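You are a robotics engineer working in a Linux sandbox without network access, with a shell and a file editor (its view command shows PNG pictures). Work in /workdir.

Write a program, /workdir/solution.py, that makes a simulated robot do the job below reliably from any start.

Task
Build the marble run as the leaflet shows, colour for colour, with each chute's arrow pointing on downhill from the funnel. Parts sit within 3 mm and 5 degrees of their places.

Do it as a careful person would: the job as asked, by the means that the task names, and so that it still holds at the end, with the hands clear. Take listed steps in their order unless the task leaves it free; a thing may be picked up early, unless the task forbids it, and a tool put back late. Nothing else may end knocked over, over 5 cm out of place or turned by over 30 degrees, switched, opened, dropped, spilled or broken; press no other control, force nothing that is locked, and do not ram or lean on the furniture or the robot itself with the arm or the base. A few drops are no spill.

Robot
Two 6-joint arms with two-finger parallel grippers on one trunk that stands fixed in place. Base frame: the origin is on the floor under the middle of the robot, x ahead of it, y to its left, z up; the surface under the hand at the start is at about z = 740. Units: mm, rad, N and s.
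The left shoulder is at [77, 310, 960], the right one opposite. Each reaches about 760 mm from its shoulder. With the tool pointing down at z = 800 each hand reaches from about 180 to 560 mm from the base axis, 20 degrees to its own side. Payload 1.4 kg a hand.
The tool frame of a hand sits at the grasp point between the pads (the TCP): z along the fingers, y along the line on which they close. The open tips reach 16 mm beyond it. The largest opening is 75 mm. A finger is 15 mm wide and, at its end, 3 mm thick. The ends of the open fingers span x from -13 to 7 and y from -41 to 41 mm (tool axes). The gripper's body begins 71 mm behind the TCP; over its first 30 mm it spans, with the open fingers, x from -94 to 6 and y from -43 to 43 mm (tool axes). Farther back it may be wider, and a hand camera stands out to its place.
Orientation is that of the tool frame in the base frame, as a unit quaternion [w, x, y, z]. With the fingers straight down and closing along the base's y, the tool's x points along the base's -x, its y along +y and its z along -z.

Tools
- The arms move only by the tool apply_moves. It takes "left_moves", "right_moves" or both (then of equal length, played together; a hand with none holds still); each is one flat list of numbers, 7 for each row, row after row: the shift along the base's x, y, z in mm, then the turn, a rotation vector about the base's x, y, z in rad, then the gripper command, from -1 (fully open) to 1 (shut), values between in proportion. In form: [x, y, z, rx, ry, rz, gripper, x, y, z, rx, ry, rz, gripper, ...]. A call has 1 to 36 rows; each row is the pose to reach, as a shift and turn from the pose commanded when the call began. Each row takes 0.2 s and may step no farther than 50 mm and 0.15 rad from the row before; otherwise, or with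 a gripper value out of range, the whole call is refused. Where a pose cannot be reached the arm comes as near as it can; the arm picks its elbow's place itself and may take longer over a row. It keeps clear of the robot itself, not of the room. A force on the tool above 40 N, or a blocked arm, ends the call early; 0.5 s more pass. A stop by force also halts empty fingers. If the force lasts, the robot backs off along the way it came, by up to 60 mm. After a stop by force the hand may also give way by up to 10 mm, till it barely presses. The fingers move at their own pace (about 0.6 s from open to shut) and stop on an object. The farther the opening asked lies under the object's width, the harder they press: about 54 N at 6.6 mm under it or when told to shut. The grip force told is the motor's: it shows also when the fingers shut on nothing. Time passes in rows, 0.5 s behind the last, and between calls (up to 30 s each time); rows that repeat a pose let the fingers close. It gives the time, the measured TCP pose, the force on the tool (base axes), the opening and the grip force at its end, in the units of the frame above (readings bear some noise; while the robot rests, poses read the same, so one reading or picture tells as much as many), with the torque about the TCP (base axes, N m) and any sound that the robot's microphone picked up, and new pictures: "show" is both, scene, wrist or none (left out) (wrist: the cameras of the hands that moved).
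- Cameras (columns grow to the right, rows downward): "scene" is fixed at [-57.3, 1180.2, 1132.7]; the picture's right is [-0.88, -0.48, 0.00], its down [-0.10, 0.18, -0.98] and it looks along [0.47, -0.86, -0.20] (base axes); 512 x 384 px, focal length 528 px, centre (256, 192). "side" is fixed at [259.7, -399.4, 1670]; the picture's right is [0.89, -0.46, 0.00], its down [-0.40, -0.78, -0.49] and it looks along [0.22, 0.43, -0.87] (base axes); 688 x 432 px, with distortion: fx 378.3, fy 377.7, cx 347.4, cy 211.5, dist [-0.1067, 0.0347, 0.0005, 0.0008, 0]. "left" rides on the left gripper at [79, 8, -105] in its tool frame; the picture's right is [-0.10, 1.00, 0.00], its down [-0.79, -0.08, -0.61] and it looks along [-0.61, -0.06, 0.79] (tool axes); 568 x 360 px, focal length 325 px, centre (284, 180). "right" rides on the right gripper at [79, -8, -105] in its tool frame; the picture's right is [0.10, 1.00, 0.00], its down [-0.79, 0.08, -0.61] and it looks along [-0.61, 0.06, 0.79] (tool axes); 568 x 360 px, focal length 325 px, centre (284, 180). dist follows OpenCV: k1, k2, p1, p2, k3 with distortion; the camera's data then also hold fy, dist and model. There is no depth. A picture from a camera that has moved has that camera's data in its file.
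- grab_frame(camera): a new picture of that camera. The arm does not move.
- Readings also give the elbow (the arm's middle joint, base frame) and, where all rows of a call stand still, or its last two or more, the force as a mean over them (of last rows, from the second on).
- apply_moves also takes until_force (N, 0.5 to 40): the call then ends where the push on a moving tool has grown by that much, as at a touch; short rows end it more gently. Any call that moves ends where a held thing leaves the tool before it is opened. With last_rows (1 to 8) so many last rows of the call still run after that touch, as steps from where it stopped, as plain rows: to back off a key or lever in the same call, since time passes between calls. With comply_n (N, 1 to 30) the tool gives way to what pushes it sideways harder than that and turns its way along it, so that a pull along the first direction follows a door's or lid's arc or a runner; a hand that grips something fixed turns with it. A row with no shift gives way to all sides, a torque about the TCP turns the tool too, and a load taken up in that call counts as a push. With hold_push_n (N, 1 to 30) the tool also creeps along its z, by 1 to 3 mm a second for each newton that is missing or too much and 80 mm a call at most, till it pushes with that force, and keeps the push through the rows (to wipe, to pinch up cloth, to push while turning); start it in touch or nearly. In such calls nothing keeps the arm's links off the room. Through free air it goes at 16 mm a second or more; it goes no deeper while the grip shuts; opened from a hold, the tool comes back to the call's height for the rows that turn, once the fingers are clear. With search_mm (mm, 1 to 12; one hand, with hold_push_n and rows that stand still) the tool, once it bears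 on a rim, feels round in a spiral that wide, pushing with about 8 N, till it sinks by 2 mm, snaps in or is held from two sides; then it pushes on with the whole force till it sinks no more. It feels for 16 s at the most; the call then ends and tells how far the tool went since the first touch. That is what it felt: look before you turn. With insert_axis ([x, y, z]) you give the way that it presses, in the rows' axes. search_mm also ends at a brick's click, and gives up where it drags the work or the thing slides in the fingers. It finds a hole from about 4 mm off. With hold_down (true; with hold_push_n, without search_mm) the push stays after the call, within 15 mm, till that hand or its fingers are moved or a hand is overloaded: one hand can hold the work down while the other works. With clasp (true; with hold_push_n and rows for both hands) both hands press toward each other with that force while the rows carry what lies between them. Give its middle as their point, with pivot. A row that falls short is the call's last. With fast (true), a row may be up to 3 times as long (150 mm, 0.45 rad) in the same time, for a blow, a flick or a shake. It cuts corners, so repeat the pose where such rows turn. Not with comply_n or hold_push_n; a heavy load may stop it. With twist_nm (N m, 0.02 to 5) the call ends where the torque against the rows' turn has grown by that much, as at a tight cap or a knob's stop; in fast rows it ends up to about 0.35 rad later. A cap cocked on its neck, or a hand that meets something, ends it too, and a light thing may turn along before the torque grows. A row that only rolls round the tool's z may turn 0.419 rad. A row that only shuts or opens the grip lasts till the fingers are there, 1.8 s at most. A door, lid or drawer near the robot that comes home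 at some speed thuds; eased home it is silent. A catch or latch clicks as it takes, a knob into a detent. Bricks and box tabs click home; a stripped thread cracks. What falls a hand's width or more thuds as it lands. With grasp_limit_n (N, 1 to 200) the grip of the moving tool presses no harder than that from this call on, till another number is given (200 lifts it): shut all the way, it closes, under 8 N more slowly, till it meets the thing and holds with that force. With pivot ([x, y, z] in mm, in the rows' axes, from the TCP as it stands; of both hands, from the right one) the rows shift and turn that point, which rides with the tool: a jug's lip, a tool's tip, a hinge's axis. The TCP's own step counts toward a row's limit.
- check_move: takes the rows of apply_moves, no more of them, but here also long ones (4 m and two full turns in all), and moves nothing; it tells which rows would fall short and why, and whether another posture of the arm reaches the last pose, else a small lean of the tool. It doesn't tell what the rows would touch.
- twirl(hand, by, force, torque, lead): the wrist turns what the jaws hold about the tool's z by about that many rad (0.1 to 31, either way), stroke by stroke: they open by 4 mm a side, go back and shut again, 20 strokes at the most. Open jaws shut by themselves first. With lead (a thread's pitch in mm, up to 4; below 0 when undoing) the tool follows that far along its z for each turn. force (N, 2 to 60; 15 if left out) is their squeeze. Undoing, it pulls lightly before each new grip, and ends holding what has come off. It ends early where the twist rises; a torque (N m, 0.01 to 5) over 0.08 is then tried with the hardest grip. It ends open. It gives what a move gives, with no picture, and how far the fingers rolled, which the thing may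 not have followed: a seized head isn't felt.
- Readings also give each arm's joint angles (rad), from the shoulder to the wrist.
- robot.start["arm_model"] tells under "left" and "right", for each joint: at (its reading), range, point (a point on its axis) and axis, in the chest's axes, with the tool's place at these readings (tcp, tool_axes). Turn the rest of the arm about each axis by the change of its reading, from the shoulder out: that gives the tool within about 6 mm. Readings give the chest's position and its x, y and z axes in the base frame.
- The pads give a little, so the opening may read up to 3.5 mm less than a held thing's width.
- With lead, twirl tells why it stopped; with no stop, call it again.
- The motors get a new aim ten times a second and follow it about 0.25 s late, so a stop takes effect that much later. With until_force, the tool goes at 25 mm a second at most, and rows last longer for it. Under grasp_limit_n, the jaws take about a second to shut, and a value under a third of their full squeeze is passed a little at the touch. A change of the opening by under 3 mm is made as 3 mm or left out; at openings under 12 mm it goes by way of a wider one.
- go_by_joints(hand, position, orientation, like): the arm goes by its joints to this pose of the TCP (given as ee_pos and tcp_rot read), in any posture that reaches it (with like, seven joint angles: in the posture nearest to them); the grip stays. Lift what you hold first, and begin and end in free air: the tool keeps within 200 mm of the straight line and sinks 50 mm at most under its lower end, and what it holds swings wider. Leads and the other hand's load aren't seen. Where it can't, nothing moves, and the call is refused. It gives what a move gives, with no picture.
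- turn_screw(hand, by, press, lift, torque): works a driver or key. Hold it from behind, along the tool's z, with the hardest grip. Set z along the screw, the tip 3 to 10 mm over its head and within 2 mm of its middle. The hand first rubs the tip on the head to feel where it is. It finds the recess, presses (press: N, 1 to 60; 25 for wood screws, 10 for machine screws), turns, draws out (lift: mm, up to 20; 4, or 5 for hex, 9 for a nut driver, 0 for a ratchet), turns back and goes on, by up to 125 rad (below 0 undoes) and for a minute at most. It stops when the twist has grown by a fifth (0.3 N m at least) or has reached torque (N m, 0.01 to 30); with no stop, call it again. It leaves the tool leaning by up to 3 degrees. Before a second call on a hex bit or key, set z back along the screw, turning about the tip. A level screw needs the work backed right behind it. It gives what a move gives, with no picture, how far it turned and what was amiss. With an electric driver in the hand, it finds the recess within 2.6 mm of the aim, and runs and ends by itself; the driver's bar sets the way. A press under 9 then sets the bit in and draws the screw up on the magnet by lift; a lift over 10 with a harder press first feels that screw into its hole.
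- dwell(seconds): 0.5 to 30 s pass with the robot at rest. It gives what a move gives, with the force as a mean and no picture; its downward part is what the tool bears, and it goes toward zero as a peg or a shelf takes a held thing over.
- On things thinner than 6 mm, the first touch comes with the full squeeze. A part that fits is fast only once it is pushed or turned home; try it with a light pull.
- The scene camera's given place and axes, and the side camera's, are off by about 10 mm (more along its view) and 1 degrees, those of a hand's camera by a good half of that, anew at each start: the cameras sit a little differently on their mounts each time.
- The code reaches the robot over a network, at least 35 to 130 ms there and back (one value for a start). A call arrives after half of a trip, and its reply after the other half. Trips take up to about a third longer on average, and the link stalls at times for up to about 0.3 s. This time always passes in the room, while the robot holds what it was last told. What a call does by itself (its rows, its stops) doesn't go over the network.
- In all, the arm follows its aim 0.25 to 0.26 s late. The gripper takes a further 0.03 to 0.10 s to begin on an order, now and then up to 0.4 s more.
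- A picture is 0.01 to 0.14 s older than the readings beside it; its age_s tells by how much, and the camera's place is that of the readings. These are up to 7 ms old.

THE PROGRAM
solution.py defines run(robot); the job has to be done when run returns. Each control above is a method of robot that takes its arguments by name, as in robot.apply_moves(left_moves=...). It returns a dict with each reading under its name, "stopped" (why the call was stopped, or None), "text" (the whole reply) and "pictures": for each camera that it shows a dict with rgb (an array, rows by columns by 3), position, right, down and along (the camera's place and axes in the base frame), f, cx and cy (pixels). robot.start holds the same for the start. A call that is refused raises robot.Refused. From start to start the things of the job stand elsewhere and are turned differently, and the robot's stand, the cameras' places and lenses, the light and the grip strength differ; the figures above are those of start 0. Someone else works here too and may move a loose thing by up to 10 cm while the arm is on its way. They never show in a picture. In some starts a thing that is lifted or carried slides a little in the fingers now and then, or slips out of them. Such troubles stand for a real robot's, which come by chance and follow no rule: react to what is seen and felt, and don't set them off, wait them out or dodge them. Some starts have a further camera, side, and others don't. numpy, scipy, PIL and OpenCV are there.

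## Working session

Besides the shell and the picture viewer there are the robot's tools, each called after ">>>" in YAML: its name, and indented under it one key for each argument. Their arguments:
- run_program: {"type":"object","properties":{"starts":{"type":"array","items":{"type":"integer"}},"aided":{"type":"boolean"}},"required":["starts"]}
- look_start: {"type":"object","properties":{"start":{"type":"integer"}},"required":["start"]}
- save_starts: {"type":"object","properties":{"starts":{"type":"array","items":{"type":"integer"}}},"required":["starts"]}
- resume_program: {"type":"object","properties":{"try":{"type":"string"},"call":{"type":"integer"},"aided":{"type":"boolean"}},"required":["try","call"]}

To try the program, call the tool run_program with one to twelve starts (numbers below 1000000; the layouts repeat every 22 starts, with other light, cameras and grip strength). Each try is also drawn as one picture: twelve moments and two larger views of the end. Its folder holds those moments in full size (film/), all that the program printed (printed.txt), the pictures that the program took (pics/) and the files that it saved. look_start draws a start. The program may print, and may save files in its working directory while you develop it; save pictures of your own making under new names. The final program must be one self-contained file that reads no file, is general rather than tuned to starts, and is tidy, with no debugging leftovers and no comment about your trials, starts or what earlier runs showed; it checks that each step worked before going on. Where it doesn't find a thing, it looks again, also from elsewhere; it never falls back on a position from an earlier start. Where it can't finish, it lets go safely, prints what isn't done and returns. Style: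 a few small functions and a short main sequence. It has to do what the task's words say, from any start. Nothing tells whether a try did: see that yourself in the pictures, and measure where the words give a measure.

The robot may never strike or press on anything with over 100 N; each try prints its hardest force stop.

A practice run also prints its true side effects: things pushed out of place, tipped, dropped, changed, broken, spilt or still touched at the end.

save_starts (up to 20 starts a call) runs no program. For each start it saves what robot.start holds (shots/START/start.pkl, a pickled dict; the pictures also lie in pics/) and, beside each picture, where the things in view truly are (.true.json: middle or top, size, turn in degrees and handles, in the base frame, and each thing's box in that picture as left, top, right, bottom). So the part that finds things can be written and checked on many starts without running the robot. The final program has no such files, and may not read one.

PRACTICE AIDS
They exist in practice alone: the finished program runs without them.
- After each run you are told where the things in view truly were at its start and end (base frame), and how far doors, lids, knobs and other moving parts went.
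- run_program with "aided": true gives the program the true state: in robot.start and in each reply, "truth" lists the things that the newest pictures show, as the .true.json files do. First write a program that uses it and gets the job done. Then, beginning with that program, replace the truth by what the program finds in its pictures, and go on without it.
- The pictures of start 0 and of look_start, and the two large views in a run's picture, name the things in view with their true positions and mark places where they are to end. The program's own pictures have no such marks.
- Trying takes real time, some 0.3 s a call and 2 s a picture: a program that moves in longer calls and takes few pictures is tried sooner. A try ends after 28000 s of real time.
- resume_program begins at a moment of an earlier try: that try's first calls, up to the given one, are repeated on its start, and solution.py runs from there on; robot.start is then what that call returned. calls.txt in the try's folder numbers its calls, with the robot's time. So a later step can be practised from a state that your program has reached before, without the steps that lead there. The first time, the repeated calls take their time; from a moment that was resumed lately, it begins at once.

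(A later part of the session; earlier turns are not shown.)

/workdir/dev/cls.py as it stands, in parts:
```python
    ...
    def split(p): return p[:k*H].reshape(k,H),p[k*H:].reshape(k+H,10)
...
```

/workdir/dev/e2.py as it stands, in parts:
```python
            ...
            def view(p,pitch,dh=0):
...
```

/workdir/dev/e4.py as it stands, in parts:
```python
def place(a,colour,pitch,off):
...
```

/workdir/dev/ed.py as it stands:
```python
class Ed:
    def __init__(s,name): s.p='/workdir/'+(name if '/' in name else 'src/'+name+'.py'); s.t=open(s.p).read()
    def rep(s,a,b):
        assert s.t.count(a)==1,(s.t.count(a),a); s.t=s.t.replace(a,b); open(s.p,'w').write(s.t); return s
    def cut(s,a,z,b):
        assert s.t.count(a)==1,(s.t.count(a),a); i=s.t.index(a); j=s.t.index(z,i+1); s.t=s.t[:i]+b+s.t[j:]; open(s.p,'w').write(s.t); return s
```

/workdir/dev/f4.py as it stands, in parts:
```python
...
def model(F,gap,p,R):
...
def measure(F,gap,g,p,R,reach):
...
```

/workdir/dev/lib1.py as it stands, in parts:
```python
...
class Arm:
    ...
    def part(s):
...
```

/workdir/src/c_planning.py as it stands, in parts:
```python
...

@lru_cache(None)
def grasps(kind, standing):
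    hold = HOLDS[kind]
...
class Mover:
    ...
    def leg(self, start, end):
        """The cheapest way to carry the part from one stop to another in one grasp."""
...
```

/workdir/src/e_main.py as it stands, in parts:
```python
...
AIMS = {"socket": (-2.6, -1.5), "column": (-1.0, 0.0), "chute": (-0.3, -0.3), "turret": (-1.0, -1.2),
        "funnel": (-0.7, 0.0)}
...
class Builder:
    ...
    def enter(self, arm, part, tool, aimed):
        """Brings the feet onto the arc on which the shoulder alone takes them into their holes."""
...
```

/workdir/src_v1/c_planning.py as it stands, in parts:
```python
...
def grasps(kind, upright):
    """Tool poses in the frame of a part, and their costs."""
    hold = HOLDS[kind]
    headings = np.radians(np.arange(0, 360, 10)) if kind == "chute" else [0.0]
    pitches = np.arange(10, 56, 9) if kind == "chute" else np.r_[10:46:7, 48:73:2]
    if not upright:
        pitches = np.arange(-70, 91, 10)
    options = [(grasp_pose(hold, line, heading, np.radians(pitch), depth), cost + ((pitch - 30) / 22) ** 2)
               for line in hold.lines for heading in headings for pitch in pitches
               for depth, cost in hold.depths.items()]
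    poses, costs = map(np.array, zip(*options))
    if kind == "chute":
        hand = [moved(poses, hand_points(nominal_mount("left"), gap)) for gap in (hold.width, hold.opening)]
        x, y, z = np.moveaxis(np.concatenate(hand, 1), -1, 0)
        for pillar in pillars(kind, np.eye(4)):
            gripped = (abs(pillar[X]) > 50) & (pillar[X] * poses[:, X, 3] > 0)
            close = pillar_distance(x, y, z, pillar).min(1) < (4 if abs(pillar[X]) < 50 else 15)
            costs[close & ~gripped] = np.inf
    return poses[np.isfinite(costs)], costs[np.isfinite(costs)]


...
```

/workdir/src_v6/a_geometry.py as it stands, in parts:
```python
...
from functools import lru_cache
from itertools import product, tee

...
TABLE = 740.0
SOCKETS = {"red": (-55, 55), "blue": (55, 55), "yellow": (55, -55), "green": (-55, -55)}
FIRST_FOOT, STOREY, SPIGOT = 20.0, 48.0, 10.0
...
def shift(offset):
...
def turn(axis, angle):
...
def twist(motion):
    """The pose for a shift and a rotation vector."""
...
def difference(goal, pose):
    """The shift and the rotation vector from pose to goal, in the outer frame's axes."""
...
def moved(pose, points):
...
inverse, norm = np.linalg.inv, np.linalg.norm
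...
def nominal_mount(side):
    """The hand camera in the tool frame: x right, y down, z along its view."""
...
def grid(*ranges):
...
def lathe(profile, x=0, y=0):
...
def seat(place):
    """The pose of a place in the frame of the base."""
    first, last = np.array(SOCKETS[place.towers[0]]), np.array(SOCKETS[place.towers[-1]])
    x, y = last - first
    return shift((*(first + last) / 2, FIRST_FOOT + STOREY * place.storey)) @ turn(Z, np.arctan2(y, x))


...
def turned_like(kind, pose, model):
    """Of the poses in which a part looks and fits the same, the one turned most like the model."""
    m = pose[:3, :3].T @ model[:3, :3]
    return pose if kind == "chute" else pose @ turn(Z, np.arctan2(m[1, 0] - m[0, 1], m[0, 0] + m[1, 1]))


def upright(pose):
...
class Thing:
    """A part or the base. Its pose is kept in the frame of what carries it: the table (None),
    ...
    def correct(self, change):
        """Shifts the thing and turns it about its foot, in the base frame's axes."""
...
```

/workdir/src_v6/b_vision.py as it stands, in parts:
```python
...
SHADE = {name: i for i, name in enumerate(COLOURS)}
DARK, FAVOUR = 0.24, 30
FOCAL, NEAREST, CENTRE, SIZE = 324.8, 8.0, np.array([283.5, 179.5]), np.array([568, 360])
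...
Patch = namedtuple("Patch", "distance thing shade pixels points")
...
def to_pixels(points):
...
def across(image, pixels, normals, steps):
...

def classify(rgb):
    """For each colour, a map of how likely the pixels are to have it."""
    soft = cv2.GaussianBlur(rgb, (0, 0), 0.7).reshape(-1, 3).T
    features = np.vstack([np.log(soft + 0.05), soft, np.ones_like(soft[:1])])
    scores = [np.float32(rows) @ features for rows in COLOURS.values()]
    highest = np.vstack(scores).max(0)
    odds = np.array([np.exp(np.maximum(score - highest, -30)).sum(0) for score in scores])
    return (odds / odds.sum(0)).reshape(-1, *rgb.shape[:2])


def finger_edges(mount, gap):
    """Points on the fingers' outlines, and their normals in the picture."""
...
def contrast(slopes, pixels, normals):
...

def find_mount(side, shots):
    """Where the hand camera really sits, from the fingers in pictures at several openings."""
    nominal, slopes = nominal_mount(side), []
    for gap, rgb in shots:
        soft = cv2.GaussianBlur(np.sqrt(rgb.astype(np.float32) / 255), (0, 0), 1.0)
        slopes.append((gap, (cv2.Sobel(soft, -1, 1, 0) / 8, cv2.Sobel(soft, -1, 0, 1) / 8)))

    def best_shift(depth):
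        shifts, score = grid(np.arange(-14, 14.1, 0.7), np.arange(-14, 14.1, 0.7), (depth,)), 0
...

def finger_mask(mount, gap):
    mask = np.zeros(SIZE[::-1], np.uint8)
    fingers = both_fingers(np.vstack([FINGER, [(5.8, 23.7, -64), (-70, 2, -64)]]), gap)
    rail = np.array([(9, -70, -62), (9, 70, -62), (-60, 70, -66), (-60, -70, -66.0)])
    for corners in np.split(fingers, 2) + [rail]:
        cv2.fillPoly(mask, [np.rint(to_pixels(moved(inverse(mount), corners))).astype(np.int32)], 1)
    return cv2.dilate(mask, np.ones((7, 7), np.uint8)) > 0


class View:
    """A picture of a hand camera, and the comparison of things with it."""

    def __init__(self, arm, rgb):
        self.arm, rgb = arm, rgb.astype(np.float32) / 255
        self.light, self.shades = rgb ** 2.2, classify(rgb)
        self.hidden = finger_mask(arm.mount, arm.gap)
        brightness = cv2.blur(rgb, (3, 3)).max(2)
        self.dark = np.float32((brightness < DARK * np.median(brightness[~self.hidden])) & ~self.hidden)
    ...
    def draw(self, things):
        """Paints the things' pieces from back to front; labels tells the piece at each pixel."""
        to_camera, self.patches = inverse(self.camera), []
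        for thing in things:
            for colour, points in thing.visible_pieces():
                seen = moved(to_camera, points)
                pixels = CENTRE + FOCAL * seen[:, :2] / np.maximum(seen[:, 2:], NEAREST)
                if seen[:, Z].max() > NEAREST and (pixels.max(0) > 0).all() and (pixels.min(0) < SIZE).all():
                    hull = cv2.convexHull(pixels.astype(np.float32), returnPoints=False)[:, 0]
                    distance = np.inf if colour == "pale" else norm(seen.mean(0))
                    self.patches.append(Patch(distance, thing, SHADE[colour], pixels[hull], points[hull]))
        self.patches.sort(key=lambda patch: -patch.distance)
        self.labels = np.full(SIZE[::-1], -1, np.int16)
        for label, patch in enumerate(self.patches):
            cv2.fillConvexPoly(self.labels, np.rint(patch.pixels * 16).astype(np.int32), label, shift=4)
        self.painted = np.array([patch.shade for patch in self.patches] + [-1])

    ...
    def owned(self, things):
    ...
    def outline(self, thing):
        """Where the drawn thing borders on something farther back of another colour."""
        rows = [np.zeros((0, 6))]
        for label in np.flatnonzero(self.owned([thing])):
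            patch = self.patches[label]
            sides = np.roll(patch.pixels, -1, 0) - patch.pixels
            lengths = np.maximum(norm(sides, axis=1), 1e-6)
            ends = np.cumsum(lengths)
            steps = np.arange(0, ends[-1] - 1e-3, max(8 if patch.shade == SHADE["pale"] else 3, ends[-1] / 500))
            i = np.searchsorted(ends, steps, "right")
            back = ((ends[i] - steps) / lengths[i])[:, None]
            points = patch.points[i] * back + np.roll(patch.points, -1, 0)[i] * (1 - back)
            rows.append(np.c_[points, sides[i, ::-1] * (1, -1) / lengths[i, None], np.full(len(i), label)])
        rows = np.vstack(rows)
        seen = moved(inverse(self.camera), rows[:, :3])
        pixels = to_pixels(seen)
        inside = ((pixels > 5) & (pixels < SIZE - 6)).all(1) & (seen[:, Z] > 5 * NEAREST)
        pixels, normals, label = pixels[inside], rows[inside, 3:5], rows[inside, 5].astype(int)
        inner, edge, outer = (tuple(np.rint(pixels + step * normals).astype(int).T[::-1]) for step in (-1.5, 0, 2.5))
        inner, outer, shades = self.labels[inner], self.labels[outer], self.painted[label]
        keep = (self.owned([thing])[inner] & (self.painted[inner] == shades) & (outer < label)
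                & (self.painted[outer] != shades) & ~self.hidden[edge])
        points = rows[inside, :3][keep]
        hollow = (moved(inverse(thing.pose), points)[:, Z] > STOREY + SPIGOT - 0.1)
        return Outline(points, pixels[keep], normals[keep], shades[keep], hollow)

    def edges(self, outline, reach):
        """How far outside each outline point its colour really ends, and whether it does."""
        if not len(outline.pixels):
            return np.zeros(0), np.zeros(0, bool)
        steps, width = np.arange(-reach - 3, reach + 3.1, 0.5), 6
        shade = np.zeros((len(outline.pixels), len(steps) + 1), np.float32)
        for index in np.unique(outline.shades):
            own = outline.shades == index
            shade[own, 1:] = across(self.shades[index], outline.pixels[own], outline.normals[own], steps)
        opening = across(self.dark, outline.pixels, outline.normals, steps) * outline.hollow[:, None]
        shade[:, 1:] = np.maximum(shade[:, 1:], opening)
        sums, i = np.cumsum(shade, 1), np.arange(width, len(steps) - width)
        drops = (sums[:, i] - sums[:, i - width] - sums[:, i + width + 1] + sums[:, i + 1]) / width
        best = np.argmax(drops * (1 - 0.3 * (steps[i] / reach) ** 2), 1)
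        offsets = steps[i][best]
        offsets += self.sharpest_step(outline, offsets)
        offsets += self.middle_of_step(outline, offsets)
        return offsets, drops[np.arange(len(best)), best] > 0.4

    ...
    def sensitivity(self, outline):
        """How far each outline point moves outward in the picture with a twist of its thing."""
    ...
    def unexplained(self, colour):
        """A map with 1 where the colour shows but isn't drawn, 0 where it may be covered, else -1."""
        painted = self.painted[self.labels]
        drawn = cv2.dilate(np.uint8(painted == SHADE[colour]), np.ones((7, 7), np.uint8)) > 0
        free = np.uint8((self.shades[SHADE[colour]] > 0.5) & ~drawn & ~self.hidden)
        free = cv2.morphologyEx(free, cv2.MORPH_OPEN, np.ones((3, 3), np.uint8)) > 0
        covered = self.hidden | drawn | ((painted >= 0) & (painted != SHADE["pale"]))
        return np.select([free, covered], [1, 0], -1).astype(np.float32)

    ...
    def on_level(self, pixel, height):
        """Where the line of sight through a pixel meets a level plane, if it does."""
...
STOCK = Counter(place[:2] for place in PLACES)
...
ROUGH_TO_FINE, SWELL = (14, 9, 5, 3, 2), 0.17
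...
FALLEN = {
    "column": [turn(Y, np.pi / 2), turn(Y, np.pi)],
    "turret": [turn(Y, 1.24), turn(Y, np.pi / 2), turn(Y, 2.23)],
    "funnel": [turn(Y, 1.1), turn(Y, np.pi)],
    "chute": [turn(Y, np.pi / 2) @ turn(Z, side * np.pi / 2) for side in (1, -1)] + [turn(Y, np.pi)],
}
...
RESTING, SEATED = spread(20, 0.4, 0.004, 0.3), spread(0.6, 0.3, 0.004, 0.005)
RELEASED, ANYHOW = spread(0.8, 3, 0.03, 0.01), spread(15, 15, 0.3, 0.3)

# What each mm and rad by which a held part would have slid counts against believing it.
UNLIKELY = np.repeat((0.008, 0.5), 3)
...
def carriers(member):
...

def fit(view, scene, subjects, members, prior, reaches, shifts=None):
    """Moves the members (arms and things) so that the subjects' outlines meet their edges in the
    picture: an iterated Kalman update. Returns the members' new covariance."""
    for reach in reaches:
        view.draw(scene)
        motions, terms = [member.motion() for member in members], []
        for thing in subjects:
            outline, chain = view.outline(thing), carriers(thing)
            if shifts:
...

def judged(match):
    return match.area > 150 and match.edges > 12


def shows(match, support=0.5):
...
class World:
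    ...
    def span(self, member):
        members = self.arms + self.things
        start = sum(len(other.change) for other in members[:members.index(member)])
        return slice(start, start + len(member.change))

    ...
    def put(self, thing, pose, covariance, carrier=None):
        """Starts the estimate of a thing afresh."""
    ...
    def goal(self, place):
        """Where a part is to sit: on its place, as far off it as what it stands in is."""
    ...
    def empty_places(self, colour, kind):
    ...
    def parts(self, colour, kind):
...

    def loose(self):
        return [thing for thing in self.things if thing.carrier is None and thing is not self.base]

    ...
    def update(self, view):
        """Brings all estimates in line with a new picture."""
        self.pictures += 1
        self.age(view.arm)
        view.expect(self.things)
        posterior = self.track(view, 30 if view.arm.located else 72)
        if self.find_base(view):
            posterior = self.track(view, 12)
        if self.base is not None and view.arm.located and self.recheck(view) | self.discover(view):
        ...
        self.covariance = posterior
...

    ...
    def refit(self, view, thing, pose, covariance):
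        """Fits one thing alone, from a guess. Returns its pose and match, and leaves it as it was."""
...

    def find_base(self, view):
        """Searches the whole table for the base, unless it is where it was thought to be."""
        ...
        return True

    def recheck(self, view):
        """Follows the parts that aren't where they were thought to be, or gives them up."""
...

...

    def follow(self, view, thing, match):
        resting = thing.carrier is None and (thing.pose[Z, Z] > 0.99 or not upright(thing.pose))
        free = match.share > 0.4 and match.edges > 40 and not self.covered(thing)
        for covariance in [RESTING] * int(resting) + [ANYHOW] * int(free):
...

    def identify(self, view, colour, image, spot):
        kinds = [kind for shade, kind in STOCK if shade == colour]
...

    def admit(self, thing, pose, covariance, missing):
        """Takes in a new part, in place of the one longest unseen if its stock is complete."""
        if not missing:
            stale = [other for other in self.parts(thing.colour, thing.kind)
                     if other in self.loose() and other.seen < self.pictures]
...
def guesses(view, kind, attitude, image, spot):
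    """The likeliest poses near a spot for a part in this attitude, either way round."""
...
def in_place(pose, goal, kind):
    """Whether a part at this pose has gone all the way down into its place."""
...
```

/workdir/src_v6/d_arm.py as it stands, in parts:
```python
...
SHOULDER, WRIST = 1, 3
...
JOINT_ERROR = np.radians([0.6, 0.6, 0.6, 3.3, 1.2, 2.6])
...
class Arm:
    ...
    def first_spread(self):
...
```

View /workdir/tmp/m.png

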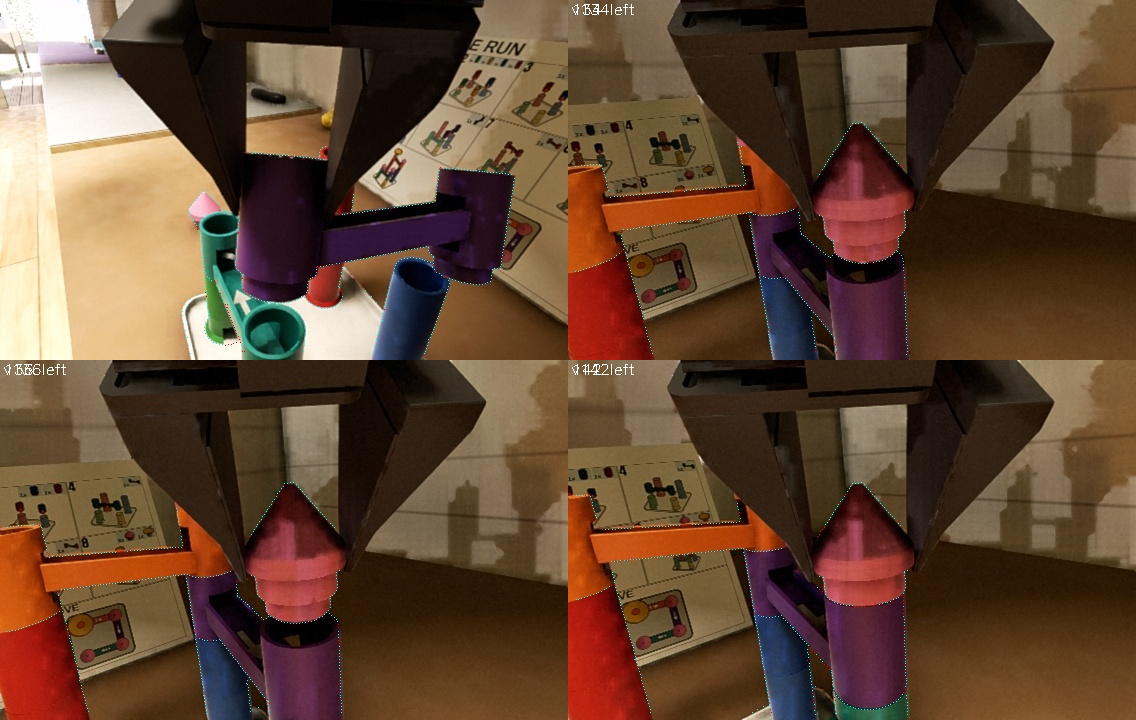

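```bash
cd /workdir; python - <<'E'
import sys; sys.path.insert(0,'dev')
from ed import Ed
e=Ed('e_main')
e.rep('''AIMS = {"socket": (-2.6, -1.5), "column": (-1.0, 0.0), "chute": (-0.3, -0.3), "turret": (-1.0, -1.2),
        "funnel": (-0.7, 0.0)}
TRIES = (0, 1.7, -1.7, 3.4, -3.4, 0)''','''AIMS = {"socket": (-5.0, -1.0), "column": (-1.0, 0.0), "chute": (-0.3, -0.3),
        "turret": (-1.2, -1.6), "funnel": (-0.5, 0.6)}
TRIES = (0, 1.7, -1.7, 3.4, -3.4, 0)''')
e.rep('''        entering, home = AIMS[part.kind if leg.place.storey else "socket"]
        for farther in TRIES:
            self.enter(arm, part, tool, shift((entering + farther) * outward))
''','''        for farther in TRIES:
            entering, home = np.add(AIMS[part.kind if leg.place.storey else "socket"], farther)
            self.enter(arm, part, tool, shift(entering * outward))
''')
E
cat src/*.py | awk '{n=length($0); if(n>100)a++; if(n>110)b++; if(n>120)c++} END{print a,b,c}'; which black autopep8 yapf ruff pyflakes; python -m pyflakes --version; grep -n '.\{101,\}' src/*.py | cut -c1-175
```

```text
72 12 
src/a_geometry.py:257:    return shift((*(first + last) / 2, FIRST_FOOT + STOREY * place.storey)) @ turn(Z, np.arctan2(y, x))
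src/a_geometry.py:271:    return pose if kind == "chute" else pose @ turn(Z, np.arctan2(m[1, 0] - m[0, 1], m[0, 0] + m[1, 1]))
src/b_vision.py:83:            edge = contrast(slope, to_pixels(moved(inverse(nominal), points) - shifts[:, None]), normals)
src/b_vision.py:88:        errors = [((to_pixels(moved(inverse(nominal @ twist(change)), points)) - pixels) * normals).sum(1)
src/b_vision.py:91:        return np.r_[np.sign(errors) * np.sqrt(np.log1p(errors ** 2)) / 2, change / np.repeat((6, 0.01), 3)]
src/b_vision.py:99:            edge = contrast(slope, pixels[:, None] + steps[:, None] * normals[:, None], normals[:, None])
src/b_vision.py:103:            found.append((points, pixels + offsets[:, None] * normals, normals, peak / (peak + 0.02)))
src/b_vision.py:125:        self.dark = np.float32((brightness < DARK * np.median(brightness[~self.hidden])) & ~self.hidden)
src/b_vision.py:139:                if seen[:, Z].max() > NEAREST and (pixels.max(0) > 0).all() and (pixels.min(0) < SIZE).all():
src/b_vision.py:142:                    self.patches.append(Patch(distance, thing, SHADE[colour], pixels[hull], points[hull]))
src/b_vision.py:146:            cv2.fillConvexPoly(self.labels, np.rint(patch.pixels * 16).astype(np.int32), label, shift=4)
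src/b_vision.py:153:        nearby = [cv2.dilate(np.uint8(painted == i), np.ones((41, 41), np.uint8)) for i in range(len(colours))]
src/b_vision.py:168:            steps = np.arange(0, ends[-1] - 1e-3, max(8 if patch.shade == SHADE["pale"] else 3, ends[-1] / 500))
src/b_vision.py:172:            rows.append(np.c_[points, sides[i, ::-1] * (1, -1) / lengths[i, None], np.full(len(i), label)])
src/b_vision.py:178:        inner, edge, outer = (tuple(np.rint(pixels + step * normals).astype(int).T[::-1]) for step in (-1.5, 0, 2.5))
src/b_vision.py:194:            shade[own, 1:] = across(self.shades[index], outline.pixels[own], outline.normals[own], steps)
src/b_vision.py:195:        opening = across(self.dark, outline.pixels, outline.normals, steps) * outline.hollow[:, None]
src/b_vision.py:210:        return across(self.light, outline.pixels + offsets[:, None] * outline.normals, outline.normals, steps)
src/b_vision.py:217:        return steps[np.argmax(norm(light[:, 4:] - light[:, :-4], axis=2) / (1 + (steps / likely) ** 2), 1)]
src/b_vision.py:258:        own, lit = self.shades[self.painted[self.labels[visible]], rows, columns], 1 - self.dark[visible]
src/b_vision.py:270:        """A map with 1 where the colour shows but isn't drawn, 0 where it may be covered, else -1."""
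src/b_vision.py:302:    "chute": [turn(Y, np.pi / 2) @ turn(Z, side * np.pi / 2) for side in (1, -1)] + [turn(Y, np.pi)],
src/b_vision.py:321:    turns = {"funnel": (0.06, 0.03, 0.06), "chute": (0.04, 0.03, 0.04)}.get(thing.kind, (0.025, 0.008, 0.025))
src/b_vision.py:378:                share = np.linalg.solve(biases.T @ (weights * biases) + np.eye(3), biases.T @ (weights * rows))
src/b_vision.py:384:        for member, share in zip(members, np.split(step, np.cumsum([len(m.change) for m in members]))):
src/b_vision.py:460:                    if match.support > view.match(part).support - 0.1 and in_place(pose, goal, part.kind):
src/b_vision.py:474:        return thing in self.loose() and (not upright(thing.pose) or (thing.colour, thing.kind) in self.dropped)
src/b_vision.py:485:        return any(norm(tops - foot, axis=1).min() < 15 for other in self.things if other is not self.base
src/b_vision.py:522:        return fit(view, self.things, self.things, self.arms + self.things, self.covariance, reaches, shifts)
src/b_vision.py:532:        """Fits one thing alone, from a guess. Returns its pose and match, and leaves it as it was."""
src/b_vision.py:551:            if shows(match, 0.35) or (view.arm.located and (witnessed or match.area < 4000 or match.edges < 40)):
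src/b_vision.py:566:        if votes < 2 or (arm.located and not shows(self.refit(view, base, poses[best], RESTING)[1])):
src/b_vision.py:594:            gain, pose = max(((better.support - match.support - norm(difference(pose, part.pose) * UNLIKELY), pose)
src/b_vision.py:621:            if shows(better, max(0.65, match.support + 0.3)) and better.edges > 0.6 * match.edges and not sunk:
src/b_vision.py:622:                if thing.place is not None and not in_place(pose, self.goal(thing.place), thing.kind):
src/b_vision.py:642:                spot, area = view.on_level(middles[blob], TABLE + 28), (image[blobs == blob] > 0).sum()
src/b_vision.py:654:        standing = ((kind, pose) for kind in kinds for pose in guesses(view, kind, np.eye(4), image, spot))
src/b_vision.py:655:        built_in = ((kind, self.goal(place)) for kind in missing for place in self.empty_places(colour, kind)
src/b_vision.py:658:                              for attitude in FALLEN[kind] for pose in guesses(view, kind, attitude, image, spot))
src/b_vision.py:666:                    found.append((match.support ** 2 * match.fill * match.edges ** 0.5, thing, pose, match))
src/b_vision.py:687:        chutes = [thing for thing in self.loose() if thing.kind == "chute" and thing.pose[Z, Z] > 0.9]
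src/b_vision.py:712:    poses = shift(grid(offsets + spot[X], offsets + spot[Y], (0,)))[:, None] @ turn(Z, yaws) @ centred
src/c_planning.py:28:        axes = [(ROOM_CORNER[i] + CELL * np.arange(ROOM_CELLS[i])).astype(np.float32) for i in range(3)]
src/c_planning.py:37:                distance = pillar_distance(axes[X][i, None, None], axes[Y][j, None], axes[Z][k], pillar)
src/c_planning.py:50:    return np.vstack([lathe([(r, z - half), (r, z + half)], x, y)[::8] for x, y, z, r, half in DRUMS[kind]])
src/c_planning.py:82:    return shift((line[X] - x, line[Y] - y, depth - moved(turning, FINGER[1:3])[:, Z].min())) @ turning
src/c_planning.py:86:    """A chute is held across its length: else a finger meets the trough, or the other tube isn't seen."""
src/c_planning.py:98:                    cost + ((pitch - 30) / 22) ** 2 + (skew_cost(line, heading) if kind == "chute" else 0))
src/c_planning.py:102:        headings = [heading for heading in headings if kind != "chute" or abs(np.cos(heading)) < 0.4]
src/c_planning.py:103:        options = [(shift((*line, waist)) @ aim(heading, pitch) @ shift(-TIP - depth * INWARD), cost + 4 - depth / 2)
src/c_planning.py:104:                   for line, heading, pitch in product(hold.lines, headings, np.radians(range(-170, 181, 10)))
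src/c_planning.py:117:        gripped = centre_x * tools[:, X, 3] >= 1500 if kind == "chute" else radius < 23 or hold.width < 5
src/c_planning.py:133:    tried = sum((norm(tools[:, :3, 3] - pose[:3, 3], axis=1) < 70) & (tools[:, :3, Z] @ pose[:3, Z] > 0.985)
src/c_planning.py:135:    costs[usable] = (crowding + 6 * (room.from_things(sight) < 4) + 4 * tried + (0.22 / margin[usable]) ** 1.5
src/c_planning.py:200:        return min(routes, key=total, default=[self.leg(self.start, self.start)._replace(cost=np.inf)])
src/c_planning.py:217:        if total(legs) < 2.6 * MOVE_COST or np.isinf([self.start.costs.min(), end.costs.min()]).any():
src/c_planning.py:231:    return np.vstack([moved(leg.start, hand), moved(leg.end, np.vstack([hand, part_points(leg.part.kind)]))])
src/c_planning.py:264:        """What it will cost to bring a part to the last place of its kind, when the run has grown."""
src/c_planning.py:276:        ideal = self.route(part, place, [thing for thing in self.world.things if thing not in loose])
src/c_planning.py:283:                legs = Mover(thing, self.arms, self.world.things).aside(needed[needed[:, Z] < TABLE + 80])
src/c_planning.py:289:        """The way to fill a place, with the part that would suffer most from being left for later."""
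src/c_planning.py:319:                poses = np.array([towed(base, leg.start[:3, 3], share * pull) for share in (0.5, 1)])
src/c_planning.py:322:                    cost = leg.cost + tool_costs(leg.arm, (end @ leg.grasp)[None], leg.hold.opening, mover.room)[0]
src/c_planning.py:364:    steps = norm(np.diff(poses[:, :3, 3], axis=0), axis=1) + 60 * norm(np.diff(path, axis=0), axis=1)
src/d_arm.py:27:        self.mount, self.calibrated, self.located, self.parked = nominal_mount(side), False, False, False
src/e_main.py:108:        """Comes to tool(height), and looks first from where the hand and its load have room to be off."""
src/e_main.py:117:                lift = next((lift for lift in lifts if room.clearance(moved(tool(height + lift), points)) >= 12), 0)
src/e_main.py:120:            if tool_costs(arm, tool(0)[None], leg.hold.opening, self.room(leg.part), 0)[0] == np.inf:
src/e_main.py:146:            if part not in world.things or part.place != perch or not near(pose, leg.start, 14, 0.2):
src/e_main.py:185:            self.world.put(base, towed(base.pose, leg.part.pose[:3, 3], (arm.pose - before)[:3, 3]), RESTING)
src/e_main.py:287:        """Takes the next step. A far base is pulled nearer before the first chute covers its columns."""
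src/e_main.py:338:            print(f"Not done: the {place.colour} {place.kind} on the {' and '.join(place.towers)} tower")which: no black in (/usr/local/sbin:/usr/local/bin:/usr/sbin:/usr/bin:/sbin:/bin)
which: no autopep8 in (/usr/local/sbin:/usr/local/bin:/usr/sbin:/usr/bin:/sbin:/bin)
which: no yapf in (/usr/local/sbin:/usr/local/bin:/usr/sbin:/usr/bin:/sbin:/bin)
which: no ruff in (/usr/local/sbin:/usr/local/bin:/usr/sbin:/usr/bin:/sbin:/bin)
which: no pyflakes in (/usr/local/sbin:/usr/local/bin:/usr/sbin:/usr/bin:/sbin:/bin)
python3.13: No module named pyflakes
```

```bash
cd /workdir; rm -rf src_v7; cp -r src src_v7; python - <<'E'
import sys; sys.path.insert(0,'dev')
from ed import Ed
e=Ed('a_geometry')
e.rep('''    x, y = last - first
    return shift((*(first + last) / 2, FIRST_FOOT + STOREY * place.storey)) @ turn(Z, np.arctan2(y, x))''','''    (x, y), height = last - first, FIRST_FOOT + STOREY * place.storey
    return shift((*(first + last) / 2, height)) @ turn(Z, np.arctan2(y, x))''')
e.rep('''    m = pose[:3, :3].T @ model[:3, :3]
    return pose if kind == "chute" else pose @ turn(Z, np.arctan2(m[1, 0] - m[0, 1], m[0, 0] + m[1, 1]))''','''    if kind == "chute":
        return pose
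    m = pose[:3, :3].T @ model[:3, :3]
    return pose @ turn(Z, np.arctan2(m[1, 0] - m[0, 1], m[0, 0] + m[1, 1]))''')

e=Ed('b_vision')
e.cut('def find_mount(side, shots):','def finger_mask','''def brightness_slopes(rgb):
    soft = cv2.GaussianBlur(np.sqrt(rgb.astype(np.float32) / 255), (0, 0), 1.0)
    return cv2.Sobel(soft, -1, 1, 0) / 8, cv2.Sobel(soft, -1, 0, 1) / 8


def best_mount_shift(nominal, shots, depth):
    """The sideways shift of a camera that best explains the fingers' edges, after its score."""
    shifts, score = grid(np.arange(-14, 14.1, 0.7), np.arange(-14, 14.1, 0.7), (depth,)), 0
    for gap, slopes in shots:
        points, normals = finger_edges(nominal, gap)
        pixels = to_pixels(moved(inverse(nominal), points) - shifts[:, None])
        edge = contrast(slopes, pixels, normals)
        score = score + (edge / (edge + 0.02)).mean(1)
    return score.max(), tuple(shifts[score.argmax()])


def seen_finger_edges(mount, gap, slopes, reach):
    """Points on the fingers' outlines, the pixels of the edges near them, normals and weights."""
    points, normals = finger_edges(mount, gap)
    pixels, steps = to_pixels(moved(inverse(mount), points)), np.arange(-reach, reach + 0.1, 0.25)
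    edge = contrast(slopes, pixels[:, None] + steps[:, None] * normals[:, None], normals[:, None])
    peak = edge.max(1)
    ridge = np.maximum(edge - 0.7 * peak[:, None], 1e-9)
    offsets = ridge @ steps / ridge.sum(1)
    return points, pixels + offsets[:, None] * normals, normals, peak / (peak + 0.02)


def find_mount(side, pictures):
    """Where the hand camera really sits, from the fingers in pictures at several openings."""
    nominal, shots = nominal_mount(side), [(gap, brightness_slopes(rgb)) for gap, rgb in pictures]

    def misfit(change, points, pixels, normals, weights):
        drawn = to_pixels(moved(inverse(nominal @ twist(change)), points))
        errors = 2 * weights * ((drawn - pixels) * normals).sum(1)
        softened = np.sign(errors) * np.sqrt(np.log1p(errors ** 2)) / 2
        return np.r_[softened, change / np.repeat((6, 0.01), 3)]

    _, offset = max(best_mount_shift(nominal, shots, depth) for depth in range(-20, 21, 2))
    change = np.r_[offset, 0, 0, 0]
    for reach in (4, 2.5, 2.5):
        edges = [seen_finger_edges(nominal @ twist(change), *shot, reach) for shot in shots]
        change = least_squares(misfit, change, x_scale=np.repeat((1, 0.005), 3), max_nfev=15,
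                               args=tuple(map(np.concatenate, zip(*edges)))).x
    return nominal @ twist(change)


''')
e.rep('''        self.dark = np.float32((brightness < DARK * np.median(brightness[~self.hidden])) & ~self.hidden)
''','''        usual = np.median(brightness[~self.hidden])
        self.dark = np.float32((brightness < DARK * usual) & ~self.hidden)
''')
e.cut('''                if seen[:, Z].max() > NEAREST and''','''        self.painted = np.array''','''                overlaps = (pixels.max(0) > 0).all() and (pixels.min(0) < SIZE).all()
                if overlaps and seen[:, Z].max() > NEAREST:
                    hull = cv2.convexHull(pixels.astype(np.float32), returnPoints=False)[:, 0]
                    distance = np.inf if colour == "pale" else norm(seen.mean(0))
                    patch = Patch(distance, thing, SHADE[colour], pixels[hull], points[hull])
                    self.patches.append(patch)
        self.patches.sort(key=lambda patch: -patch.distance)
        self.labels = np.full(SIZE[::-1], -1, np.int16)
        for label, patch in enumerate(self.patches):
            corners = np.rint(patch.pixels * 16).astype(np.int32)
            cv2.fillConvexPoly(self.labels, corners, label, shift=4)
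''')
e.rep('''        nearby = [cv2.dilate(np.uint8(painted == i), np.ones((41, 41), np.uint8)) for i in range(len(colours))]
''','''        nearby = [grown(painted == shade, 41) for shade in range(len(colours))]
''')
e.rep('''    return cv2.dilate(mask, np.ones((7, 7), np.uint8)) > 0
''','''    return grown(mask, 7)
''')
e.rep('''        drawn = cv2.dilate(np.uint8(painted == SHADE[colour]), np.ones((7, 7), np.uint8)) > 0
''','''        drawn = grown(painted == SHADE[colour], 7)
''')
e.rep('''def classify(rgb):''','''def grown(mask, size):
    return cv2.dilate(np.uint8(mask), np.ones((size, size), np.uint8)) > 0


def classify(rgb):''')
e.cut('''        rows = [np.zeros((0, 6))]
''','''        seen = moved(inverse(self.camera), rows[:, :3])''','''        borders = [border(self.patches[i], i) for i in np.flatnonzero(self.owned([thing]))]
        rows = np.vstack([np.zeros((0, 6))] + borders)
''')
e.rep('''class View:''','''def border(patch, label):
    """Rows for points along the edge of a patch: the point, its normal as drawn, and the label."""
    sides = np.roll(patch.pixels, -1, 0) - patch.pixels
    lengths = np.maximum(norm(sides, axis=1), 1e-6)
    ends = np.cumsum(lengths)
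    spacing = max(8 if patch.shade == SHADE["pale"] else 3, ends[-1] / 500)
    steps = np.arange(0, ends[-1] - 1e-3, spacing)
    i = np.searchsorted(ends, steps, "right")
    back = ((ends[i] - steps) / lengths[i])[:, None]
    points = patch.points[i] * back + np.roll(patch.points, -1, 0)[i] * (1 - back)
    return np.c_[points, sides[i, ::-1] * (1, -1) / lengths[i, None], np.full(len(i), label)]


class View:''')
e.rep('''        inner, edge, outer = (tuple(np.rint(pixels + step * normals).astype(int).T[::-1]) for step in (-1.5, 0, 2.5))
''','''        inner, edge, outer = (tuple(np.rint(pixels + step * normals).astype(int).T[::-1])
                              for step in (-1.5, 0, 2.5))
''')
e.rep('''        hollow = (moved(inverse(thing.pose), points)[:, Z] > STOREY + SPIGOT - 0.1)
''','''        hollow = moved(inverse(thing.pose), points)[:, Z] > STOREY + SPIGOT - 0.1
''')
e.rep('''        if not len(outline.pixels):
            return np.zeros(0), np.zeros(0, bool)
        steps, width = np.arange(-reach - 3, reach + 3.1, 0.5), 6
        shade = np.zeros((len(outline.pixels), len(steps) + 1), np.float32)
''','''        pixels, normals = outline.pixels, outline.normals
        if not len(pixels):
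            return np.zeros(0), np.zeros(0, bool)
        steps, width = np.arange(-reach - 3, reach + 3.1, 0.5), 6
        shade = np.zeros((len(pixels), len(steps) + 1), np.float32)
''')
e.rep('''across(self.shades[index], outline.pixels[own], outline.normals[own], steps)''','''across(self.shades[index], pixels[own], normals[own], steps)''')
e.rep('''across(self.dark, outline.pixels, outline.normals, steps)''','''across(self.dark, pixels, normals, steps)''')
e.rep('''        return across(self.light, outline.pixels + offsets[:, None] * outline.normals, outline.normals, steps)
''','''        middles = outline.pixels + offsets[:, None] * outline.normals
        return across(self.light, middles, outline.normals, steps)
''')
e.rep('''        return steps[np.argmax(norm(light[:, 4:] - light[:, :-4], axis=2) / (1 + (steps / likely) ** 2), 1)]
''','''        changes = norm(light[:, 4:] - light[:, :-4], axis=2)
        return steps[np.argmax(changes / (1 + (steps / likely) ** 2), 1)]
''')
e.rep('''        own, lit = self.shades[self.painted[self.labels[visible]], rows, columns], 1 - self.dark[visible]
''','''        own = self.shades[self.painted[self.labels[visible]], rows, columns]
        lit = 1 - self.dark[visible]
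''')
e.rep('''"""A map with 1 where the colour shows but isn't drawn, 0 where it may be covered, else -1."""''','''"""A map: 1 where the colour shows but isn't drawn, 0 where it may be covered, else -1."""''')
e.rep('''    "chute": [turn(Y, np.pi / 2) @ turn(Z, side * np.pi / 2) for side in (1, -1)] + [turn(Y, np.pi)],
''','''    "chute": [turn(Y, np.pi / 2) @ turn(Z, np.pi / 2), turn(Y, np.pi / 2) @ turn(Z, -np.pi / 2),
              turn(Y, np.pi)],
''')
e.rep('''    turns = {"funnel": (0.06, 0.03, 0.06), "chute": (0.04, 0.03, 0.04)}.get(thing.kind, (0.025, 0.008, 0.025))
    modes = [(*way, 0, 0, 0) for way in 1.5 * np.eye(3)]
    modes += [(*np.cross(contact, axis), *axis) for axis in (axes * np.add(turns, (0, swing, 0))).T]
''','''    turns = np.add(WOBBLE[thing.kind], (0, swing, 0))
    modes = [(*way, 0, 0, 0) for way in 1.5 * np.eye(3)]
    modes += [(*np.cross(contact, axis), *axis) for axis in (axes * turns).T]
''')
e.rep('''# What each mm and rad by which''','''# How far each kind turns in the fingers, about the tool's axes.
WOBBLE = {"column": (0.025, 0.008, 0.025), "turret": (0.025, 0.008, 0.025),
          "funnel": (0.06, 0.03, 0.06), "chute": (0.04, 0.03, 0.04)}
# What each mm and rad by which''')
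e.cut('def fit(view, scene','def judged','''def measure(view, subjects, members, reach, shifts):
    """For each subject whose edges are found: how the members move it before the camera, how that
    moves its outline, how far the outline is off its edges, and by what it may be so anyway."""
    motions = [member.motion() for member in members]
    for thing in subjects:
        outline, chain = view.outline(thing), carriers(thing)
        if shifts:
            offsets = outline.normals @ shifts[thing]
            found = np.ones(len(offsets), bool)
        else:
            offsets, found = view.edges(outline, reach)
        if found.sum() > 4:
            link = np.hstack([motion * ((member in chain) - (member is view.arm))
                              for member, motion in zip(members, motions)])
            yield (link, view.sensitivity(outline)[found], offsets[found] - SWELL,
                   view.biases(outline)[found])


def robust_step(terms, prior, change, noise):
    """The step that best fits the measurements, and the covariance after it. The estimate has
    already left its prior by change; edges that stay far off count less and less."""
    step = 0 * change
    for _ in range(3):
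        information, pull = 0 * prior, 0 * change
        for link, rows, offsets, biases in terms:
            weights = 1 / (3 * (noise ** 2 + (offsets - rows @ (link @ step)) ** 2))[:, None]
            share = np.linalg.solve(biases.T @ (weights * biases) + np.eye(3),
                                    biases.T @ (weights * rows))
            weighted = weights * (rows - biases @ share)
            information += link.T @ (weighted.T @ rows) @ link
            pull += link.T @ (weighted.T @ offsets)
        posterior = np.linalg.solve(np.eye(len(step)) + prior @ information, prior)
        step = posterior @ (pull + information @ change) - change
    return step, (posterior + posterior.T) / 2


def fit(view, scene, subjects, members, prior, reaches, shifts=None):
    """Moves the members (arms and things) so that the subjects' outlines meet their edges in the
    picture: an iterated Kalman update. Returns the members' new covariance."""
    ends = np.cumsum([len(member.change) for member in members])
    for reach in reaches:
        view.draw(scene)
        terms = list(measure(view, subjects, members, reach, shifts))
        change = np.concatenate([member.change for member in members])
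        step, posterior = robust_step(terms, prior, change, reach / 4)
        for member, share in zip(members, np.split(step, ends)):
            member.correct(share)
            member.change = member.change + share
    return posterior


''')
e.rep('''                    if match.support > view.match(part).support - 0.1 and in_place(pose, goal, part.kind):
''','''                    as_good = match.support > view.match(part).support - 0.1
                    if as_good and in_place(pose, goal, part.kind):
''')
e.rep('''        return thing in self.loose() and (not upright(thing.pose) or (thing.colour, thing.kind) in self.dropped)
''','''        dropped = (thing.colour, thing.kind) in self.dropped
        return thing in self.loose() and (dropped or not upright(thing.pose))
''')
e.rep('''        return any(norm(tops - foot, axis=1).min() < 15 for other in self.things if other is not self.base
''','''        return any(norm(tops - foot, axis=1).min() < 15
                   for other in self.things if other is not self.base
''')
e.rep('''        return fit(view, self.things, self.things, self.arms + self.things, self.covariance, reaches, shifts)
''','''        members = self.arms + self.things
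        return fit(view, self.things, self.things, members, self.covariance, reaches, shifts)
''')
e.rep('''"""Fits one thing alone, from a guess. Returns its pose and match, and leaves it as it was."""''','''"""The pose and match of one thing, fitted alone from a guess. It is left as it was."""''')
e.cut('''    def find_base(self, view):''','''    def recheck(self''','''    def base_in_doubt(self, view):
        """Whether the base doesn't show where it is thought to be, though it ought to."""
        view.draw(self.things)
        match = view.match(self.base)
        view.arm.located |= shows(match)
        witnessed = any(shows(view.match(thing), 0.6) for thing in self.things if thing.place)
        excused = witnessed or match.area < 4000 or match.edges < 40
        return not shows(match, 0.35) and not (view.arm.located and excused)

    def find_base(self, view):
        """Searches the whole table for the base; at an arm's first sight of it, also for how far
        its wrist is off its reading. Tells whether it has been found."""
        base, arm, options = self.base or Thing("white", "base", np.eye(4)), view.arm, []
        wrist = arm.first_spread()[3 + WRIST] / JOINT_ERROR[WRIST] ** 2
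        for lean in (0,) if arm.located else (-0.1, -0.05, 0, 0.05, 0.1):
            arm.correct(lean * wrist)
            options.append((*likeliest_base(view), lean))
            arm.correct(-lean * wrist)
        votes, pose, lean = max(options, key=lambda option: option[0])
        if votes < 2 or (arm.located and not shows(self.refit(view, base, pose, RESTING)[1])):
            return False
        arm.correct(lean * wrist)
        arm.change = arm.change + lean * wrist
        self.base, arm.located = base, True
        self.put(base, pose, RESTING)
        return True

''')
e.rep('''        if self.find_base(view):
''','''        if (self.base is None or self.base_in_doubt(view)) and self.find_base(view):
''')
e.rep('''@lru_cache(None)
def core_points''','''def likeliest_base(view):
    """The most votes that the sockets' and the tray's colours give a pose, and that pose."""
    poses = (shift(grid(np.arange(400, 800, 12), np.arange(-300, 300, 12), (TABLE,)))[:, None]
             @ turn(Z, np.radians(np.arange(0, 360, 10)))).reshape(-1, 4, 4)
    maps = np.where(view.hidden, 0, 2 * view.shades - 1).astype(np.float32)
    marks = [(SHADE[name], lathe([(11, 20)], *at)[::12]) for name, at in SOCKETS.items()]
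    marks.append((SHADE["pale"], grid((-80, 0, 80), (-80, 0, 80), (6,))))
    votes = sum(view.votes(maps[shade], poses, points) for shade, points in marks)
    return votes.max(), poses[votes.argmax()]


@lru_cache(None)
def core_points''')
e.rep('''            gain, pose = max(((better.support - match.support - norm(difference(pose, part.pose) * UNLIKELY), pose)
                              for pose, better in fits if better.edges > 0.6 * match.edges),
                             key=lambda entry: entry[0], default=(0, pose))
            if gain > 0.1:
''','''            scored = [(better.support - norm(difference(pose, part.pose) * UNLIKELY), pose)
                      for pose, better in fits if better.edges > 0.6 * match.edges]
            score, pose = max(scored, key=lambda entry: entry[0], default=(0, pose))
            if score > match.support + 0.1:
''')
e.rep('''    def follow(self, view, thing, match):
''','''    def follow(self, view, thing, match):
        """Seeks a part near where it should be; forgets it if the picture shows it isn't there."""
''')
e.rep('''            if shows(better, max(0.65, match.support + 0.3)) and better.edges > 0.6 * match.edges and not sunk:
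                if thing.place is not None and not in_place(pose, self.goal(thing.place), thing.kind):
''','''            clearer = shows(better, max(0.65, match.support + 0.3))
            if clearer and better.edges > 0.6 * match.edges and not sunk:
                if thing.place and not in_place(pose, self.goal(thing.place), thing.kind):
''')
e.rep('''                spot, area = view.on_level(middles[blob], TABLE + 28), (image[blobs == blob] > 0).sum()
                if spot is None or norm(spot[:2]) > 900:
                    continue
''','''                spot = view.on_level(middles[blob], TABLE + 28)
                if spot is None or norm(spot[:2]) > 900:
                    continue
                area = (image[blobs == blob] > 0).sum()
''')
e.cut('''    def identify(self, view''','''    def admit(self''','''    def hypotheses(self, view, colour, image, spot):
        """What a patch may be, the likelier first: kinds with their poses, and a covariance."""
        kinds = [kind for shade, kind in STOCK if shade == colour]
        missing = [kind for kind in kinds if self.missing(colour, kind)]
        yield [(kind, pose) for kind in kinds
               for pose in guesses(view, kind, np.eye(4), image, spot)], RESTING
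        built_in = [(kind, self.goal(place)) for kind in missing
                    for place in self.empty_places(colour, kind)]
        yield [(kind, pose) for kind, pose in built_in
               if view.votes(image, pose[None], core_points(kind))[0] > 0.3], ANYHOW / 25
        fallen = [(kind, pose) for kind in missing if (colour, kind) in self.lost
                  for attitude in FALLEN[kind]
                  for pose in guesses(view, kind, attitude, image, spot)]
        yield fallen, RESTING
        yield fallen, ANYHOW / 9

    def identify(self, view, colour, image, spot):
        """Takes in the part that best explains a patch of colour, if one does."""
        for choices, covariance in self.hypotheses(view, colour, image, spot):
            found = []
            for kind, guess in choices:
                thing = Thing(colour, kind, np.eye(4))
                pose, match = self.refit(view, thing, guess, covariance)
                if shows(match, 0.6 if self.missing(colour, kind) else 0.75) and match.edges > 20:
                    score = match.support ** 2 * match.fill * match.edges ** 0.5
                    found.append((score, thing, pose, match))
            if found:
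                _, thing, pose, match = max(found, key=lambda entry: entry[0])
                clear = match.share > (0.65 if upright(pose) else 0.85)
                return clear and self.admit(thing, pose, covariance)
        return False

''')
e.rep('''    def admit(self, thing, pose, covariance, missing):''','''    def admit(self, thing, pose, covariance):''')
e.rep('''        if not missing:
            stale''','''        if not self.missing(thing.colour, thing.kind):
            stale''')
e.rep('''    def loose(self):''','''    def missing(self, colour, kind):
        return len(self.parts(colour, kind)) < STOCK[colour, kind]

    def loose(self):''')
e.rep('''        chutes = [thing for thing in self.loose() if thing.kind == "chute" and thing.pose[Z, Z] > 0.9]
''','''        chutes = [part for part in self.loose() if part.kind == "chute" and part.pose[Z, Z] > 0.9]
''')
e.rep('''    poses = shift(grid(offsets + spot[X], offsets + spot[Y], (0,)))[:, None] @ turn(Z, yaws) @ centred
''','''    spots = grid(offsets + spot[X], offsets + spot[Y], (0,))
    poses = shift(spots)[:, None] @ turn(Z, yaws) @ centred
''')
Ed('a_geometry').rep('from itertools import product, tee','from itertools import product')
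E
grep -n '.\{101,\}' src/[ab]*.py; cat dev/vs.py | head -60
```

```text
"""vs.py [-v] runs...: insertion errors (range, side, height, yaw) in open-loop replay, two processes."""
import sys; sys.path.insert(0,'dev')
from vr import *
from multiprocessing import Pool
def one(src):
    N=[]; w,v,S=replay(src,say=lambda *a:N.append(' '.join(map(str,a)))); G={}
    for r in S['ins']: G.setdefault(r[:3],[]).append(r[3:])
    return src,[(k,g[0][0],np.mean(g,0)[1:]) for k,g in G.items()],N,len(w.things),sum(t.place is not None for t in w.things)
if __name__=='__main__':
    V='-v' in sys.argv; Nn='-n' in sys.argv; R=Pool(2).map(one,[a for a in sys.argv[1:] if a[0]!='-'],1); A=[]
    for src,rows,N,nt,ns in R:
        if V:
            print(src[5:],nt,ns,len(N))
            for h in 'lr': print('  ',h,' '.join('%s%d/p%d:%.1f,%.1f,%.1f%s'%(k[2][:2],n,e[4],*e[:3],',y%.1f'%e[3] if k[2]=='chute' else '') for k,n,e in rows if k[1]==h))
        if Nn: print('%s %d %d'%(src[5:],nt,ns),*[x[:110] for i,x in enumerate(N) if not i or x.split()[2:5]!=N[i-1].split()[2:5]][:12],sep='\n   ' if N else ' ')
        A+=[(k[2],*e) for k,n,e in rows]
    np.set_printoptions(precision=2)
    for kind in SHAPES:
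        E=np.array([a[1:5] for a in A if a[0]==kind])
        if len(E): print(kind,len(E),'mean',E.mean(0),'rms',np.sqrt((E**2).mean(0)),'max',abs(E).max(0))
    print('notes',sum(len(r[2]) for r in R),'held',sum('held' in n for r in R for n in r[2]),'false',sum('FALSE' in n or 'UNSEAT' in n for r in R for n in r[2]))
```

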